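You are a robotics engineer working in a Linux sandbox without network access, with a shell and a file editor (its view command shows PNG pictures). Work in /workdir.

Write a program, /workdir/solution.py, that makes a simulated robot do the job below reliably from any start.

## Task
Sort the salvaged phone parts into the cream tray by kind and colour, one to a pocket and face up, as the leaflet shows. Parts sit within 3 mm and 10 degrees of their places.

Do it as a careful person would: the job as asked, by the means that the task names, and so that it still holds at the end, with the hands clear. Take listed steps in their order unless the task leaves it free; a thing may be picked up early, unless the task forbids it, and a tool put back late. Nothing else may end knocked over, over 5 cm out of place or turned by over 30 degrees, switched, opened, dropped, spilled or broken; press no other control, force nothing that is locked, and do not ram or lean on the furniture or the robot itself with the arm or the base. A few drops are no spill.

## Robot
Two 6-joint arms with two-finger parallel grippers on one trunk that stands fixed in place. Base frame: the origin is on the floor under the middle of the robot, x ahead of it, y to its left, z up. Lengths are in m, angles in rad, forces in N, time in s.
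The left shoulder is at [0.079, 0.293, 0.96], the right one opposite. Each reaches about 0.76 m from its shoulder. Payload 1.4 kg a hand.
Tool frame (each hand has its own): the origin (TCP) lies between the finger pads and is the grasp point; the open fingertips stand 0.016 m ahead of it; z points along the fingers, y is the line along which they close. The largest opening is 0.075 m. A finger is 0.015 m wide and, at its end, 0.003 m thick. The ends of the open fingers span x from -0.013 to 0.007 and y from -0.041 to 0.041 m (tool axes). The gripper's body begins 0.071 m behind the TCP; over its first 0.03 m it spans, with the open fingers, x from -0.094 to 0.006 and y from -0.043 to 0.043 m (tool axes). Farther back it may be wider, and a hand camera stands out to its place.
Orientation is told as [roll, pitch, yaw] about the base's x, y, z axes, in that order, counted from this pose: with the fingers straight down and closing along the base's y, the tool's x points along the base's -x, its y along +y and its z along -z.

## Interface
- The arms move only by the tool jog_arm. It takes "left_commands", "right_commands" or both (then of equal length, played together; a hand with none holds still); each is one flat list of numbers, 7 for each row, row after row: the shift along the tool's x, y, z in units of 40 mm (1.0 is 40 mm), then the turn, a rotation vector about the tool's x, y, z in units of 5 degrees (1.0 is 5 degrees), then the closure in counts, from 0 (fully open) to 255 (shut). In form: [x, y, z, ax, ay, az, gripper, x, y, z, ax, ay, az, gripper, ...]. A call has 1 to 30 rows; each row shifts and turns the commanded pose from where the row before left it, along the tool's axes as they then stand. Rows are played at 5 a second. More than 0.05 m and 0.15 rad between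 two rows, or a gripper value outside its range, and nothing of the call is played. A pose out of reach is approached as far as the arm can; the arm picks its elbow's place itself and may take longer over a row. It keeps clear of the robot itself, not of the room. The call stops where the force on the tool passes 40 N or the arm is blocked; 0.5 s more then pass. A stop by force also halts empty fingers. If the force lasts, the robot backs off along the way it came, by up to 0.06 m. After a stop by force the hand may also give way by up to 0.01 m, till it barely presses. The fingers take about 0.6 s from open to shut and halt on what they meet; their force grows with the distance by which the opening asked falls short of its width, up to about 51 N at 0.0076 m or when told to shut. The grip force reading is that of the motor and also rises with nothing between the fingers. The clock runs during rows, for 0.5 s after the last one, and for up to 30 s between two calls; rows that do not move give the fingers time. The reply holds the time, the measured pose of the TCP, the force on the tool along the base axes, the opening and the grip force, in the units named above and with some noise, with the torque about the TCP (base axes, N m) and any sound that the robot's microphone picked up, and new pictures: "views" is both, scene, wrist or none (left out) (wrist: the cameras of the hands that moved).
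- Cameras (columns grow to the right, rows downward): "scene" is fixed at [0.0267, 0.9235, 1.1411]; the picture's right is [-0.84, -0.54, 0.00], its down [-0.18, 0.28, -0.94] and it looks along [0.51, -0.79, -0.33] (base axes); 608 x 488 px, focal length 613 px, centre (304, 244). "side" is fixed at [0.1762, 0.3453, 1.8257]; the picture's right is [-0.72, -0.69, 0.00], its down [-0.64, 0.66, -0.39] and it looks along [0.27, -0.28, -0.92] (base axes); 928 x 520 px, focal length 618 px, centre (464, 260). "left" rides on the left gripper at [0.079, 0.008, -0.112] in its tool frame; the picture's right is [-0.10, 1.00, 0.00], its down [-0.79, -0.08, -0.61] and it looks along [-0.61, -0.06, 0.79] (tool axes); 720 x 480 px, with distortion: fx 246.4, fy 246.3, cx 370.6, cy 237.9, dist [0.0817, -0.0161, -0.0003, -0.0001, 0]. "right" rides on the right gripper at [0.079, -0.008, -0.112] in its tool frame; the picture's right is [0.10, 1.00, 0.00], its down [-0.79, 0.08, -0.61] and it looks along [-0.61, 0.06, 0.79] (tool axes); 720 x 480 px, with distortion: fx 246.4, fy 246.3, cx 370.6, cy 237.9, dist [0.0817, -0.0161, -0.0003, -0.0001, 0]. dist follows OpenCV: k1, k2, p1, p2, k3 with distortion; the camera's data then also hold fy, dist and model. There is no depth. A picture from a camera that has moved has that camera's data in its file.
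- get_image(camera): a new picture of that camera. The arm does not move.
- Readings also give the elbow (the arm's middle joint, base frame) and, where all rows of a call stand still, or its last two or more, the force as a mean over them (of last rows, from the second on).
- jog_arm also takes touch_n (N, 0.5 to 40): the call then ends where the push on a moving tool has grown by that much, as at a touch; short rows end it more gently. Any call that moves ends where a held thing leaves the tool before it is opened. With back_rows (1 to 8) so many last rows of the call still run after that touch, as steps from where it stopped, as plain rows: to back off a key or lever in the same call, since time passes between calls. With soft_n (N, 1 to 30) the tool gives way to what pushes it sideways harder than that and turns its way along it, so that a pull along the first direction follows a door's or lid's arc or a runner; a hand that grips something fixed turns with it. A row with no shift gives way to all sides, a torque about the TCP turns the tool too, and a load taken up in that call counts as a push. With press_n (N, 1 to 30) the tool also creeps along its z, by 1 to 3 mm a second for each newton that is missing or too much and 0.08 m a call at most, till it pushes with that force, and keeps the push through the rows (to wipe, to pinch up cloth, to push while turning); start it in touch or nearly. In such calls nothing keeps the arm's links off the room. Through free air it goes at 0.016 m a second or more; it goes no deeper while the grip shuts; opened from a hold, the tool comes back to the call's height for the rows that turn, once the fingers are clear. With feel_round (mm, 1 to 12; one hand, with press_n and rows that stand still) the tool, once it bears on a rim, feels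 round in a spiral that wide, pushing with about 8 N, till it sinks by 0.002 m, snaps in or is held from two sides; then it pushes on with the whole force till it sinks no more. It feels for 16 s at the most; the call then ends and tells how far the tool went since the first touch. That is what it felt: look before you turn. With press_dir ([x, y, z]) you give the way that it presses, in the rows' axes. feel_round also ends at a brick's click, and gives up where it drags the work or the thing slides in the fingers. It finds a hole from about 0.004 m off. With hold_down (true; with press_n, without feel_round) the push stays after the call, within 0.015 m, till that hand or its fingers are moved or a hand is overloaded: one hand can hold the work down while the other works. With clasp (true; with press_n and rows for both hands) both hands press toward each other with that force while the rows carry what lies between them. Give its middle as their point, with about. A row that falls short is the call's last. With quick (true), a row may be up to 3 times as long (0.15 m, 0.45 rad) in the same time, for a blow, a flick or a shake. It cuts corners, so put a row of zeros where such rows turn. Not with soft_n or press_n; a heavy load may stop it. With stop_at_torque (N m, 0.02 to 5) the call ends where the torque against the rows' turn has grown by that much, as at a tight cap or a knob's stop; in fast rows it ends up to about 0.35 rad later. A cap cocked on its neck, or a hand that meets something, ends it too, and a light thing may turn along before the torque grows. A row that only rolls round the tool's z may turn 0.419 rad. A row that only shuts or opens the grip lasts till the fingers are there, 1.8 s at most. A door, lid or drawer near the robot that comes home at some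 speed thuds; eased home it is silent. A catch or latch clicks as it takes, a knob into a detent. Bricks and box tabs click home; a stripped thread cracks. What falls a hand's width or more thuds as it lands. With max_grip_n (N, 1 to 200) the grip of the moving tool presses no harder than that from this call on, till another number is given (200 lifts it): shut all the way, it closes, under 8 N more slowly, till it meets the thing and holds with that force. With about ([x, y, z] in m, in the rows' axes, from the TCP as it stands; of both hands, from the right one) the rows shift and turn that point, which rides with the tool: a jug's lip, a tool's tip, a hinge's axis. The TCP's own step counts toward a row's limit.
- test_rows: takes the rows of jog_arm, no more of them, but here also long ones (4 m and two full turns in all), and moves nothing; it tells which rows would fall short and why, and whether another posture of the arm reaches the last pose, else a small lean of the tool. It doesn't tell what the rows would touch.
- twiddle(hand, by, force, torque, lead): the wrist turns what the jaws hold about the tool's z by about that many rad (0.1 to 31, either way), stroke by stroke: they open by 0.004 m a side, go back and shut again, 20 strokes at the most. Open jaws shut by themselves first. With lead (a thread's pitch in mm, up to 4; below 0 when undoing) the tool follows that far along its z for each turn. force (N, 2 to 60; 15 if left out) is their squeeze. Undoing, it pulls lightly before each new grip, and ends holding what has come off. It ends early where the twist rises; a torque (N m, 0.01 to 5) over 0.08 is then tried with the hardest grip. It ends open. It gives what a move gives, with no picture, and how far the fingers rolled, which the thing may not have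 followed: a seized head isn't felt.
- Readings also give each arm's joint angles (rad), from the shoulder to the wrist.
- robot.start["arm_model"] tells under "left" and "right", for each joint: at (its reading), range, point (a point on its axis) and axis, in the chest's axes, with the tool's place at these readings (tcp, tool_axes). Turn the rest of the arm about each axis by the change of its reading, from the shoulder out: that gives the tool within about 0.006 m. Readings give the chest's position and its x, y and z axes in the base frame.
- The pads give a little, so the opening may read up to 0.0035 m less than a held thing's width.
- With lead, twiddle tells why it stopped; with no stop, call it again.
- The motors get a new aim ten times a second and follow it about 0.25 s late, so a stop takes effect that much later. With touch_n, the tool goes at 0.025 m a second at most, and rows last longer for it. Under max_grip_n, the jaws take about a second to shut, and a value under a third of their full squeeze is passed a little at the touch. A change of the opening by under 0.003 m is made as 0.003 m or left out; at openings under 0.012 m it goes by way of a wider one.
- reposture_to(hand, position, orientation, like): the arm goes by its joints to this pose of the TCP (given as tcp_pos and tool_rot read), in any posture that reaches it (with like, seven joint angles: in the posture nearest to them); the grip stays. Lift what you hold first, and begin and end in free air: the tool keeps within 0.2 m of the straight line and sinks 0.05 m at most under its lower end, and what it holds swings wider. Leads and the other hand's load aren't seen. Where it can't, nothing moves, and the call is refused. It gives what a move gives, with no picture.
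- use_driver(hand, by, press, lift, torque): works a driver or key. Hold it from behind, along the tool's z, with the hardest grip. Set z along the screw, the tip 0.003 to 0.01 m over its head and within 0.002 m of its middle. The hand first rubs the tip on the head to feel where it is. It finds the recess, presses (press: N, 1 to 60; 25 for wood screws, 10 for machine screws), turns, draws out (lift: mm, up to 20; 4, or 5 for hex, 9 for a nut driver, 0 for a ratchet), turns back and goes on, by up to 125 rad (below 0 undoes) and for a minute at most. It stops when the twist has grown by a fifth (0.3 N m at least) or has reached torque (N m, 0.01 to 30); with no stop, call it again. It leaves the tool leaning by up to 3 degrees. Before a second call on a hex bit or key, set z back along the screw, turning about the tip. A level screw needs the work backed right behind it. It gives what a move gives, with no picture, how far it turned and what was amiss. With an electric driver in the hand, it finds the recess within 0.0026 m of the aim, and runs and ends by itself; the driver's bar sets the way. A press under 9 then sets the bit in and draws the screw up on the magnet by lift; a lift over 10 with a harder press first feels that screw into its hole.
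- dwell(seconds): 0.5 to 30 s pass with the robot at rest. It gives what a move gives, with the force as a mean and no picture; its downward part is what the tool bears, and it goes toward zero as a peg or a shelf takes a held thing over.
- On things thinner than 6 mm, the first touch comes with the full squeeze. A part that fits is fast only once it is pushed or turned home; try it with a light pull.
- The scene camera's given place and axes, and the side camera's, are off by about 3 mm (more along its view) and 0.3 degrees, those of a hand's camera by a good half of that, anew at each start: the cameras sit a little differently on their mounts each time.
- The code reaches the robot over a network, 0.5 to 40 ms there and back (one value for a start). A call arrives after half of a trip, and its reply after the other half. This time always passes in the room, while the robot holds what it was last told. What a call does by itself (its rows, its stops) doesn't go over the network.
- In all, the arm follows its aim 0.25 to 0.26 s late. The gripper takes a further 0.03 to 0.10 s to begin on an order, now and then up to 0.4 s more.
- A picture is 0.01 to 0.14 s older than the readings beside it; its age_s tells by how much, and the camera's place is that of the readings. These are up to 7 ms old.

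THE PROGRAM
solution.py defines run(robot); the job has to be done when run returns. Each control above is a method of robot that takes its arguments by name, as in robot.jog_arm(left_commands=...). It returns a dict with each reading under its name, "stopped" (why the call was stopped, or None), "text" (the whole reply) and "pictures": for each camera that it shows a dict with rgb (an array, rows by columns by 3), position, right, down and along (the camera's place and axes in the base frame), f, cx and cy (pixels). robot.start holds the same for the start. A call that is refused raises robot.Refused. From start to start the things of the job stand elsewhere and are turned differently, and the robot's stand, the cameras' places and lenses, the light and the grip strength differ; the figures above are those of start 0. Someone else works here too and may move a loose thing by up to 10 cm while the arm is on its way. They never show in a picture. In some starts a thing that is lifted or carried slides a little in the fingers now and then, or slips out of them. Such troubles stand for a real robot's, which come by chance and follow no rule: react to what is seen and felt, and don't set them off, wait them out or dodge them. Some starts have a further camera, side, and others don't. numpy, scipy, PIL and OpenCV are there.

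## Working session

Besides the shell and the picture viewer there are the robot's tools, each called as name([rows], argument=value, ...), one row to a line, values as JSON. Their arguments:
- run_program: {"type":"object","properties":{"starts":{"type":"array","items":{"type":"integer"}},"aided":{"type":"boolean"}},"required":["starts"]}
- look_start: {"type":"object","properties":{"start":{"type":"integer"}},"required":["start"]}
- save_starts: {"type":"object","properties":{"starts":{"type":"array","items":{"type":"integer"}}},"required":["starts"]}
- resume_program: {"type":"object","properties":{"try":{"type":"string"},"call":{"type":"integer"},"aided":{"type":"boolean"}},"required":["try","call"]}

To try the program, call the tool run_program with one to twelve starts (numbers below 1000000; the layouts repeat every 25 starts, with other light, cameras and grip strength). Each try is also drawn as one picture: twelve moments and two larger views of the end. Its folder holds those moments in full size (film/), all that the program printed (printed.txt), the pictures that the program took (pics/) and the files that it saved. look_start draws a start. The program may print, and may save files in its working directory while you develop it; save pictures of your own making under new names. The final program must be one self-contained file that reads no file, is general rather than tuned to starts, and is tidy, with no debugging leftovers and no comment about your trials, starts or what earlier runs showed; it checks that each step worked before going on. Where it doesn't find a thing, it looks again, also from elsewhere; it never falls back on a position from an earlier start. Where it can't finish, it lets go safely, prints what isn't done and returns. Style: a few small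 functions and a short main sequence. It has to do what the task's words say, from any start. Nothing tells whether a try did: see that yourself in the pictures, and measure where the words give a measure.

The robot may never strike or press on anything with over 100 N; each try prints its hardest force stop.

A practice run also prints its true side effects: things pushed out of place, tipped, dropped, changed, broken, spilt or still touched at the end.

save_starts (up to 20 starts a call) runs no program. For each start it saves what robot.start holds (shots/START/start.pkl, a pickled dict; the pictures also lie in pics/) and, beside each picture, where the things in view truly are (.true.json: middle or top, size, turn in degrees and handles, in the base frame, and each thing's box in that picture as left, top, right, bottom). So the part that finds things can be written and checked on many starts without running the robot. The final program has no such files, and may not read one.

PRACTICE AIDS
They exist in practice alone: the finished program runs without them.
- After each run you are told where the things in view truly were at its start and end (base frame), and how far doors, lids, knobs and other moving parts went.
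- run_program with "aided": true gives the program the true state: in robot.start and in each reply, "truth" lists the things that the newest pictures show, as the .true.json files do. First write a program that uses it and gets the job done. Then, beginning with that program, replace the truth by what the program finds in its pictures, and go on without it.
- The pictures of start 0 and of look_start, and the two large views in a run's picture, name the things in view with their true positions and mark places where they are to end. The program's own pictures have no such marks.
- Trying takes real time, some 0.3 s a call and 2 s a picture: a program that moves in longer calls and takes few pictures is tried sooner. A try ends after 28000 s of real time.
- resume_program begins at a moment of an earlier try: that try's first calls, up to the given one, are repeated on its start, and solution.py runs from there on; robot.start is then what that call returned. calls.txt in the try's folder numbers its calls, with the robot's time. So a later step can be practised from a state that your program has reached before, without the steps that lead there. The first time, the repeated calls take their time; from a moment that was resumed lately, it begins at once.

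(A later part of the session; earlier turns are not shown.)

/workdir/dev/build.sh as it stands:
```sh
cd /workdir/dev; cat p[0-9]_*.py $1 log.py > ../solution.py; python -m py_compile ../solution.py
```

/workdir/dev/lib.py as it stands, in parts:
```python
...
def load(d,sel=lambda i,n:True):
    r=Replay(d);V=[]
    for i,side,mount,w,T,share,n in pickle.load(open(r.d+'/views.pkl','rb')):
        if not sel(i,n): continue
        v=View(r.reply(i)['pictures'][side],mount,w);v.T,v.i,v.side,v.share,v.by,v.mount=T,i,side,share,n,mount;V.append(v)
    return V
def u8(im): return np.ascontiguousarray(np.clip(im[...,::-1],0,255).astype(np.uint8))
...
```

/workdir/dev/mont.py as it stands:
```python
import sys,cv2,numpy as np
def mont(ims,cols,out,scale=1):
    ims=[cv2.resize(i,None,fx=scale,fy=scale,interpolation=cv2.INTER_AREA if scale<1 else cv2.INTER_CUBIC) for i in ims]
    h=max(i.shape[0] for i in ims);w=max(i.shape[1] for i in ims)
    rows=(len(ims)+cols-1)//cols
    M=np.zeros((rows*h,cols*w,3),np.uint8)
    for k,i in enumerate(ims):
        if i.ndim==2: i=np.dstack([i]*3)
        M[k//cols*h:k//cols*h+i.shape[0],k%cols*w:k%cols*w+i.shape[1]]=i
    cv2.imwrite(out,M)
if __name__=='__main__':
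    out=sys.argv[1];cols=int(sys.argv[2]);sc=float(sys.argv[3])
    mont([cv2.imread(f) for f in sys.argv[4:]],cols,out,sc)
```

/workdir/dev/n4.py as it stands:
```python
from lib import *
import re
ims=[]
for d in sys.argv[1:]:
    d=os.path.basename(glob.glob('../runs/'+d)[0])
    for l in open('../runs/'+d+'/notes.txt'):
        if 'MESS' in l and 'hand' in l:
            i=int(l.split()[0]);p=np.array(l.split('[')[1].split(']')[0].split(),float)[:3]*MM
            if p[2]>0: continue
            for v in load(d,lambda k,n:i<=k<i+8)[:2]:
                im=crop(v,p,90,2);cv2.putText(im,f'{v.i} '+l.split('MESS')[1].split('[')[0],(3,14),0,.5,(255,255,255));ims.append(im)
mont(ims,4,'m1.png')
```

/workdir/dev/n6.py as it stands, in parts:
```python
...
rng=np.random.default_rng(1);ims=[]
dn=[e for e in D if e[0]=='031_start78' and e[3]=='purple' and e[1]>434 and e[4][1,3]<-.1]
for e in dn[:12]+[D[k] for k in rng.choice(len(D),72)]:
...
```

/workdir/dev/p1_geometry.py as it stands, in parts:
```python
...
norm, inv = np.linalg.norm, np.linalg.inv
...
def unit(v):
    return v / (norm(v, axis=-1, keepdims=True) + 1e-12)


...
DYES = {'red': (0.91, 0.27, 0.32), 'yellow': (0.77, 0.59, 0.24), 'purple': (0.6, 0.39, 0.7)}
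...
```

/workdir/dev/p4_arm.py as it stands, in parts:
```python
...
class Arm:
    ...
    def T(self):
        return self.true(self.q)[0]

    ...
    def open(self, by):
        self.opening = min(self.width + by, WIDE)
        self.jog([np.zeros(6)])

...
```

```bash
cd /workdir/dev; sh build.sh; cat > q1.py <<'EOF'
from lib import *
from collections import Counter
D=sum((pickle.load(open(f,'rb')) for f in ('a.pkl','b.pkl','c.pkl')),[])
print(len(D),Counter(e[2] for e in D),len({e[0] for e in D}))
# mean patch by camera direction, face up only, close views
ims=[]
for lo in range(-180,180,30):
    P=[]
    for e in D:
        c=e[5]
        if e[0]=='031_start78' and e[3]=='purple': continue
        a=np.degrees(np.arctan2(c[1],c[0]))
        if lo<=a<lo+30 and norm(c)<.19:
            p=e[6].astype(np.float32).max(2);P.append(p/np.median(p[25:55,22:50]))
    if P:
        m=np.mean(P,0);im=cv2.resize(np.clip((m-.7)/.5*255,0,255).astype(np.uint8),None,fx=3.5,fy=3.5);im=cv2.cvtColor(im,cv2.COLOR_GRAY2BGR)
        cv2.putText(im,f'{lo} n={len(P)}',(60,140),0,.6,(0,0,255));ims.append(im)
mont(ims,4,'m1.png')
EOF
python q1.py
```

```text
760 Counter({'_': 760}) 18
```

View /workdir/dev/m1.png

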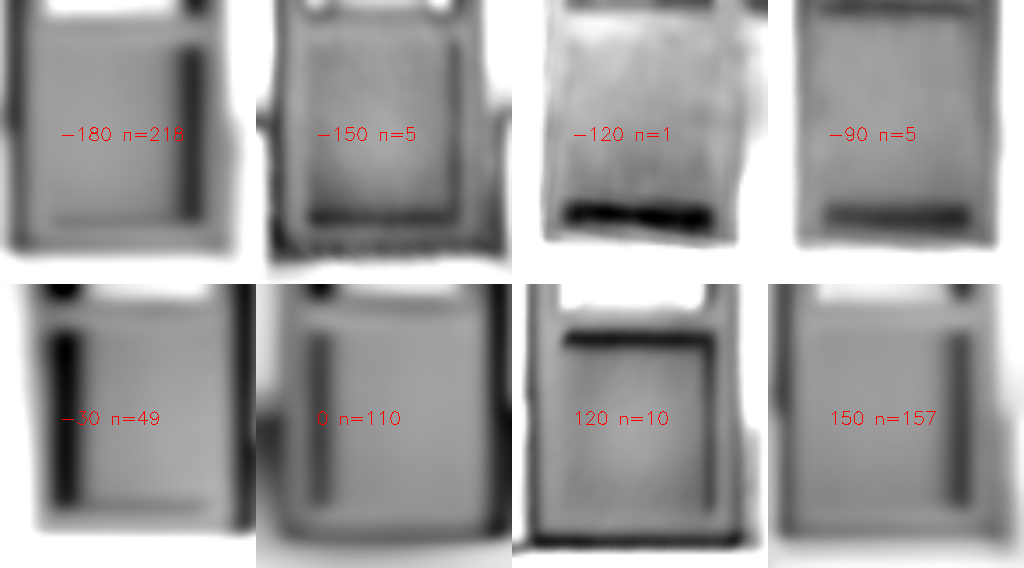

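```bash
cd /workdir/dev; cat > q2.py <<'EOF'
from lib import *
D=sum((pickle.load(open(f,'rb')) for f in ('a.pkl','b.pkl','c.pkl')),[])
xs,ys=np.arange(-9,9.1,.25),np.arange(0,20.1,.25)
def m(p,x0,x1,y0,y1): return np.log(p[(ys>=y0)&(ys<=y1)][:,(xs>=x0)&(xs<=x1)].sum(2).mean())
rows=[]
for e in D:
    p=e[6].astype(np.float32);c=e[5];u=unit(c)
    s=[m(p,0,2,6,13)-m(p,4.25,5,6,13),m(p,-2,0,6,13)-m(p,-5,-4.25,6,13),m(p,-3,3,10.5,12.5)-m(p,-3,3,14.5,15.25),m(p,-3,3,6.5,8.5)-m(p,-3,3,3.75,4.5)]
    f=[-u[0],u[0],-u[1],u[1]];k=int(np.argmax(f))
    dn=e[0]=='031_start78' and e[3]=='purple' and e[1]>434 and e[4][1,3]<-.1
    rows.append((e[0],e[1],e[3],dn,norm(c),f[k],s[k],k))
for r in rows:
    if r[3]: print(r[0],r[1],r[2],'%.2f %.2f %.3f %d'%r[4:])
up=[r for r in rows if not r[3]]
for lo,hi in ((0,.15),(.15,.17),(.17,.19),(.19,.3)):
  for a,b in ((0,.3),(.3,.5),(.5,.7),(.7,1)):
    s=[r[6] for r in up if lo<=r[4]<hi and a<=r[5]<b]
    if s: print(lo,hi,a,b,len(s),np.percentile(s,[0,2,10,50,90]).round(3).tolist())
for d in sorted({r[0] for r in up}):
    print(d,[(c,np.percentile([r[6] for r in up if r[0]==d and r[2]==c and r[4]<.19],[0,50]).round(2).tolist()) for c in DYES])
EOF
python q2.py
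```

```text
031_start78 748 purple 0.17 0.92 0.030 0
031_start78 742 purple 0.25 0.53 -0.006 3
031_start78 738 purple 0.31 0.70 0.007 3
031_start78 835 purple 0.17 0.93 0.034 0
031_start78 829 purple 0.25 0.57 -0.000 3
031_start78 825 purple 0.31 0.70 0.001 3
0 0.15 0.5 0.7 15 [0.122, 0.169, 0.306, 0.401, 0.588]
0 0.15 0.7 1 13 [0.173, 0.195, 0.272, 0.362, 0.582]
0.15 0.17 0.3 0.5 13 [0.046, 0.048, 0.064, 0.149, 0.234]
0.15 0.17 0.5 0.7 133 [-0.065, -0.04, 0.078, 0.232, 0.385]
0.15 0.17 0.7 1 207 [-0.001, 0.095, 0.161, 0.302, 0.466]
0.17 0.19 0.3 0.5 18 [0.046, 0.062, 0.107, 0.178, 0.282]
0.17 0.19 0.5 0.7 133 [-0.089, -0.007, 0.102, 0.195, 0.35]
0.17 0.19 0.7 1 32 [-0.027, 0.099, 0.243, 0.379, 0.492]
0.19 0.3 0 0.3 2 [0.046, 0.047, 0.05, 0.064, 0.078]
0.19 0.3 0.3 0.5 71 [-0.038, -0.014, -0.001, 0.064, 0.181]
0.19 0.3 0.5 0.7 82 [-0.182, -0.056, 0.061, 0.178, 0.366]
0.19 0.3 0.7 1 19 [-0.106, -0.087, 0.1, 0.281, 0.472]
027_start50 [('red', [0.14, 0.33]), ('yellow', [0.13, 0.19]), ('purple', [0.18, 0.29])]
027_start54 [('red', [0.2, 0.27]), ('yellow', [0.12, 0.22]), ('purple', [0.25, 0.42])]
027_start64 [('red', [0.22, 0.37]), ('yellow', [-0.0, 0.2]), ('purple', [0.14, 0.31])]
027_start68 [('red', [0.05, 0.27]), ('yellow', [-0.05, 0.08]), ('purple', [0.16, 0.32])]
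030_start76 [('red', [0.26, 0.33]), ('yellow', [-0.03, 0.31]), ('purple', [0.12, 0.37])]
030_start79 [('red', [0.11, 0.23]), ('yellow', [-0.04, 0.18]), ('purple', [0.19, 0.3])]
030_start85 [('red', [0.32, 0.37]), ('yellow', [0.12, 0.28]), ('purple', [0.33, 0.46])]
030_start89 [('red', [0.05, 0.17]), ('yellow', [-0.03, 0.12]), ('purple', [0.11, 0.26])]
030_start95 [('red', [0.18, 0.26]), ('yellow', [0.08, 0.18]), ('purple', [0.03, 0.34])]
030_start97 [('red', [0.24, 0.32]), ('yellow', [0.11, 0.22]), ('purple', [0.17, 0.23])]
031_start75 [('red', [0.12, 0.29]), ('yellow', [0.07, 0.15]), ('purple', [0.2, 0.29])]
031_start77 [('red', [0.11, 0.24]), ('yellow', [-0.01, 0.17]), ('purple', [0.19, 0.25])]
031_start78 [('red', [0.23, 0.43]), ('yellow', [0.18, 0.28]), ('purple', [0.36, 0.56])]
031_start80 [('red', [0.15, 0.27]), ('yellow', [0.08, 0.18]), ('purple', [0.19, 0.31])]
031_start81 [('red', [0.21, 0.35]), ('yellow', [0.11, 0.21]), ('purple', [0.29, 0.41])]
031_start82 [('red', [0.24, 0.34]), ('yellow', [-0.02, 0.17]), ('purple', [0.29, 0.37])]
031_start83 [('red', [0.05, 0.17]), ('yellow', [-0.09, 0.03]), ('purple', [0.11, 0.15])]
031_start84 [('red', [0.1, 0.21]), ('yellow', [0.04, 0.12]), ('purple', [0.18, 0.28])]
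```

```bash
cd /workdir/dev; cat > q3.py <<'EOF'
from lib import *
D=sum((pickle.load(open(f,'rb')) for f in ('a.pkl','b.pkl','c.pkl')),[])
xs,ys=np.arange(-9,9.1,.25),np.arange(0,20.1,.25)
ims=[]
for e in D:
    if e[0][-2:] in ('83','68','89') and e[3]=='yellow' and norm(e[5])<.19:
        p=e[6].astype(np.float32)
        im=cv2.resize(u8(p),None,fx=1.7,fy=1.7);cv2.putText(im,e[0][-2:]+' '+str(e[1]),(3,12),0,.4,(0,0,0));cv2.putText(im,'%.2f %.2f'%tuple(unit(e[5])[:2]),(3,130),0,.4,(0,0,0));ims.append(im)
        if e[0][-2:]=='83': print(e[1],unit(e[5]).round(2).tolist(),'\n',p[24:52].mean(0)[2:-2:2].T.astype(int))
mont(ims,10,'m1.png')
EOF
python q3.py
```

```text
369 [0.54, 0.03, 0.84] 
 [[ 42  55  71  87 100 107 110 108 106 103 100  98  97  96  95  95  94  94  94  95  95  95  95  95  95  94  93  91  89  86  83  77  69  58  46]
 [ 51  59  69  80  88  92  91  89  86  83  82  81  80  80  80  79  79  79  79  79  79  79  79  79  79  79  78  77  76  74  72  69  64  58  50]
 [ 50  50  51  52  50  46  41  35  32  30  30  31  31  31  31  32  32  32  32  33  32  32  32  32  32  32  32  32  32  32  33  34  35  37  38]]
371 [0.59, 0.04, 0.81] 
 [[35 45 58 71 82 88 91 91 91 92 94 95 95 94 93 92 91 91 91 91 92 93 93 93 92 91 90 88 86 83 80 74 66 56 44]
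 [44 50 58 67 74 76 76 74 73 74 76 77 78 77 77 77 76 76 76 76 77 77 78 77 77 76 75 74 72 71 69 66 61 55 48]
 [46 45 45 45 44 40 34 29 26 26 27 29 29 30 30 30 30 30 30 30 30 31 31 31 31 31 30 30 30 30 30 31 32 32 33]]
384 [0.5, 0.05, 0.86] 
 [[128 131 134 135 134 129 125 123 127 133 138 141 142 142 142 142 143 143 143 142 142 141 141 140 139 138 137 136 135 133 128 121 113 109 111]
 [129 128 127 125 120 113 107 105 108 114 119 122 123 123 123 123 123 123 123 122 122 121 120 120 119 118 117 116 115 114 110 105 100 101 108]
 [116 109  99  88  76  63  52  47  48  52  55  56  56  56  56  56  56  56  56  56  56  55  55  55  54  54  53  53  53  54  56  58  63  74  90]]
386 [-0.52, -0.06, 0.85] 
 [[116 106  98  94  94  95  97  99 100 100 100 100 100 100 100 100  99  99  99  99  99  99 100 102 104 106 108 109 109 108 109 113 118 124 128]
 [113  98  86  80  79  80  81  83  84  84  83  83  84  84  84  83  83  82  82  82  82  82  83  83  84  85  87  88  89  90  95 102 112 121 129]
 [ 98  77  58  45  38  35  34  34  34  34  34  33  33  34  33  33  33  33  33  33  33  32  32  32  32  32  32  34  38  45  57  73  91 107 120]]
388 [-0.59, -0.04, 0.81] 
 [[119 106  95  87  84  83  84  86  88  90  92  93  93  92  91  90  88  88  89  90  92  94  96  97  98  99  99  98  97  96  98 104 113 122 127]
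 [114  97  82  73  69  69  70  71  73  74  76  76  76  76  75  74  73  73  73  74  75  76  77  78  78  79  79  79  79  81  87  97 109 121 130]
 [ 99  76  54  39  31  28  28  28  29  29  30  30  30  29  29  28  28  28  28  28  28  28  28  28  27  27  28  29  33  41  54  71  91 110 123]]
406 [-0.51, -0.02, 0.86] 
 [[103  95  93  96 100 103 104 105 105 106 106 107 107 107 107 106 106 106 106 106 106 106 106 106 105 105 105 108 113 117 118 115 109 103 100]
 [ 98  87  83  84  86  88  88  89  89  89  90  90  90  90  90  89  89  89  89  89  89  89  89  88  87  86  86  89  94  99 101 101  97  95  95]
 [ 79  62  50  44  42  40  38  38  37  38  38  38  38  38  38  37  37  37  37  37  37  37  37  36  35  33  33  36  41  48  54  60  64  69  76]]
410 [-0.54, 0.06, 0.84] 
 [[ 61  70  82  91  95  97  98 100 101 103 104 106 106 106 105 103 102 102 103 104 105 106 108 110 112 113 113 111 106 100  94  87  80  73  69]
 [ 70  71  75  78  78  78  78  79  80  80  81  82  82  82  81  80  80  80  80  81  81  82  82  83  84  85  85  84  84  84  86  88  90  91  92]
 [ 60  49  42  38  34  32  30  30  31  31  31  31  32  32  31  31  30  30  31  31  30  30  29  29  29  29  30  32  37  46  59  74  87  98 106]]
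413 [-0.59, 0.07, 0.81] 
 [[ 57  65  73  79  83  86  89  91  92  92  93  93  94  94  94  95  95  95  95  94  94  94  95  96  99 101 103 102  98  93  85  76  66  57  51]
 [ 66  66  67  68  68  69  70  72  72  73  73  73  73  74  74  74  75  75  75  74  74  73  73  73  74  75  76  76  76  75  74  71  69  67  67]
 [ 57  47  38  32  28  27  27  28  28  28  28  28  28  28  28  29  29  29  29  28  27  27  26  25  24  24  25  26  29  35  43  52  59  67  73]]
424 [-0.51, 0.04, 0.86] 
 [[ 95  79  75  84  91  94  93  93  93  93  94  95  95  95  94  94  94  94  94  95  95  95  95  96  96  96  94  92  94  98 101 104 109 113 114]
 [ 90  71  64  68  74  75  75  74  74  74  74  75  75  75  74  74  74  74  74  75  75  75  75  75  75  74  72  70  73  77  83  90  99 106 111]
 [ 78  52  37  34  34  32  30  29  28  28  28  29  29  28  28  28  28  28  29  29  29  29  29  29  28  27  25  24  27  35  45  59  75  90  99]]
429 [-0.72, -0.05, 0.69] 
 [[ 98 101 113 127 138 144 146 146 146 145 145 145 145 145 146 146 146 145 145 145 144 144 143 141 139 136 135 135 137 139 140 140 139 138 136]
 [ 92  90  98 110 118 123 124 124 124 123 123 123 123 123 123 123 123 122 122 122 121 120 119 117 114 111 110 111 115 120 125 129 132 135 136]
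 [ 69  57  54  56  57  57  56  55  54  54  54  54  54  54  54  54  54  53  53  52  52  51  50  48  45  43  43  48  56  67  79  92 104 114 122]]
432 [-0.79, -0.04, 0.62] 
 [[ 93 101 115 127 135 139 140 140 140 140 140 140 140 140 140 140 140 139 139 139 139 139 138 137 135 135 135 137 139 140 141 140 137 135 132]
 [ 82  87  98 108 115 118 119 119 118 118 118 118 118 118 118 118 117 117 117 116 116 115 113 111 109 108 109 112 117 123 127 130 132 133 134]
 [ 51  47  49  52  54  55  54  53  52  52  52  52  52  52  52  52  51  51  51  50  49  48  46  43  42  42  45  52  63  75  87  98 107 115 121]]
448 [-0.73, -0.01, 0.68] 
 [[136 137 139 143 145 145 145 145 144 144 144 143 143 143 143 143 143 143 143 143 144 144 143 142 141 139 139 140 140 140 138 135 136 140 149]
 [125 123 123 124 124 124 123 122 122 121 121 121 120 120 120 120 120 120 120 120 120 119 118 116 114 112 112 115 118 120 121 122 126 134 146]
 [ 94  82  73  66  61  57  55  53  52  52  52  52  52  52  52  52  52  52  51  51  51  50  49  46  44  43  45  50  58  67  76  85  98 113 131]]
```

View /workdir/dev/m1.png

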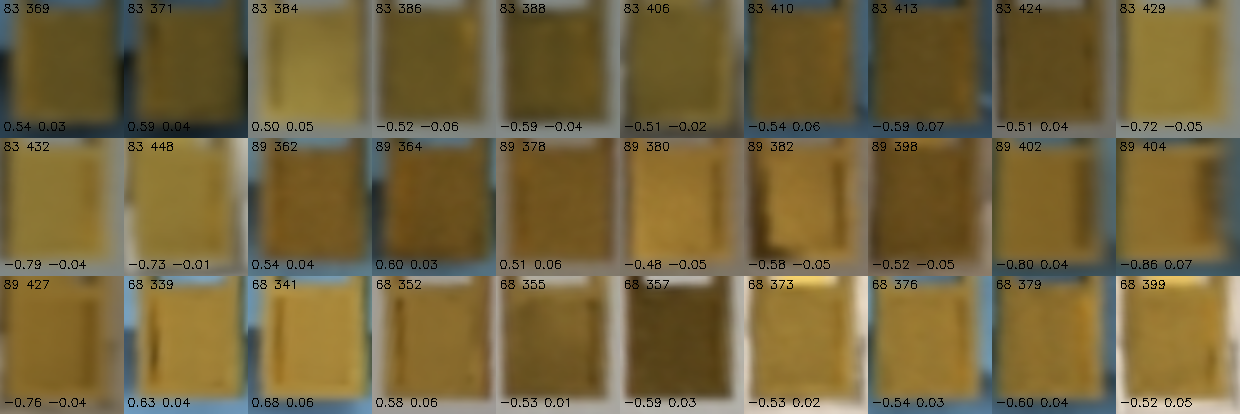

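```bash
cd /workdir/dev; grep MESS ../runs/032*/notes.txt | sed 's/  */ /g' | cut -c1-170; python n4.py 032_start75 032_start82
```

```text
../runs/032_start75/notes.txt:66 MESS blue board -50 [-153.9 -119.4 -7. 0. 0. -531.9] hand [ -157.6 -118.1 65.6 -1137.9 315.1 2388.7]
../runs/032_start75/notes.txt:87 MESS red holder -50 [-153.9 -45.9 -7. 0. 0. -528.6] hand [ -153.8 -45.1 62.7 -1111.2 306.6 2404.9]
../runs/032_start75/notes.txt:109 MESS bezel -50 [ -156.4 171.3 -7. -0. -0. -2097.4] hand [ -155.2 169.7 67.1 929.4 513.4 -1929.7]
../runs/032_start75/notes.txt:130 MESS green board -55 [-159.9 66.7 -7. 0. 0. 1057.1] hand [ -161.6 62.2 75.3 986.8 590. -1904.2]
../runs/032_start75/notes.txt:151 MESS purple holder -55 [ 104.2 -258.6 3. 0. 0. -128.5] hand [ 94.5 -255.9 90. -48.8 -884. -120.9]
../runs/032_start75/notes.txt:173 MESS bezel -55 [ -84.5 -270.6 3. 0. 0. -171.3] hand [ -96.5 -267.7 88.7 -88.3 -852.3 -152.5]
../runs/032_start75/notes.txt:193 MESS black board -45 [ 81.5 268.8 3. 0. 0. 195.3] hand [ 71.3 266.3 89.5 77.4 -862. 185.6]
../runs/032_start75/notes.txt:214 MESS yellow holder -45 [ -9.4 -360.4 3. -0. -0. -3131.5] hand [ -21.3 -360.4 90.7 4.8 -871.3 8.7]
../runs/032_start75/notes.txt:235 MESS bezel -45 [-135.3 -363.3 3. 0. 0. 259.9] hand [-147.1 -366.5 85.7 125.3 -823.7 238.5]
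../runs/032_start82/notes.txt:71 MESS green board -50 [-158.2 65.7 -7. 0. 0. 1062.1] hand [ -158.8 60.2 65.2 904.2 512.4 -1925.3]
../runs/032_start82/notes.txt:92 MESS red holder -50 [ -151.9 -186.3 -7. 0. 0. -1044.3] hand [-151.4 -183.6 67.9 -937.5 494.6 1927.5]
../runs/032_start82/notes.txt:115 MESS bezel -50 [ -151.2 -46.7 -7. -0. -0. -2607.2] hand [ -151. -46.8 62.9 1108.2 264.6 -2389.4]
../runs/032_start82/notes.txt:145 MESS black board -55 [ -150.1 -110.6 -7. -0. -0. -2612.7] hand [ -146.6 -107. 69.7 1193.2 322.7 -2366.7]
../runs/032_start82/notes.txt:168 MESS yellow holder -55 [ 10.5 -364. 3. -0. -0. -3064.3] hand [ -0.7 -365. 92.8 42.6 -887.4 66.5]
../runs/032_start82/notes.txt:190 MESS bezel -55 [ -69.3 -278.2 3. 0. 0. -110.5] hand [ -78.4 -272.7 90.4 -49. -878.7 -94.5]
../runs/032_start82/notes.txt:210 MESS blue board -45 [ 73.3 -356.4 3. 0. 0. 3071.7] hand [ 61.3 -355.2 92.2 -32.4 -881.6 -65.4]
../runs/032_start82/notes.txt:238 MESS purple holder -45 [ 111.1 268.4 3. 0. 0. 2826.5] hand [ 101. 273.2 87.5 -158.8 -841.9 -284.3]
```

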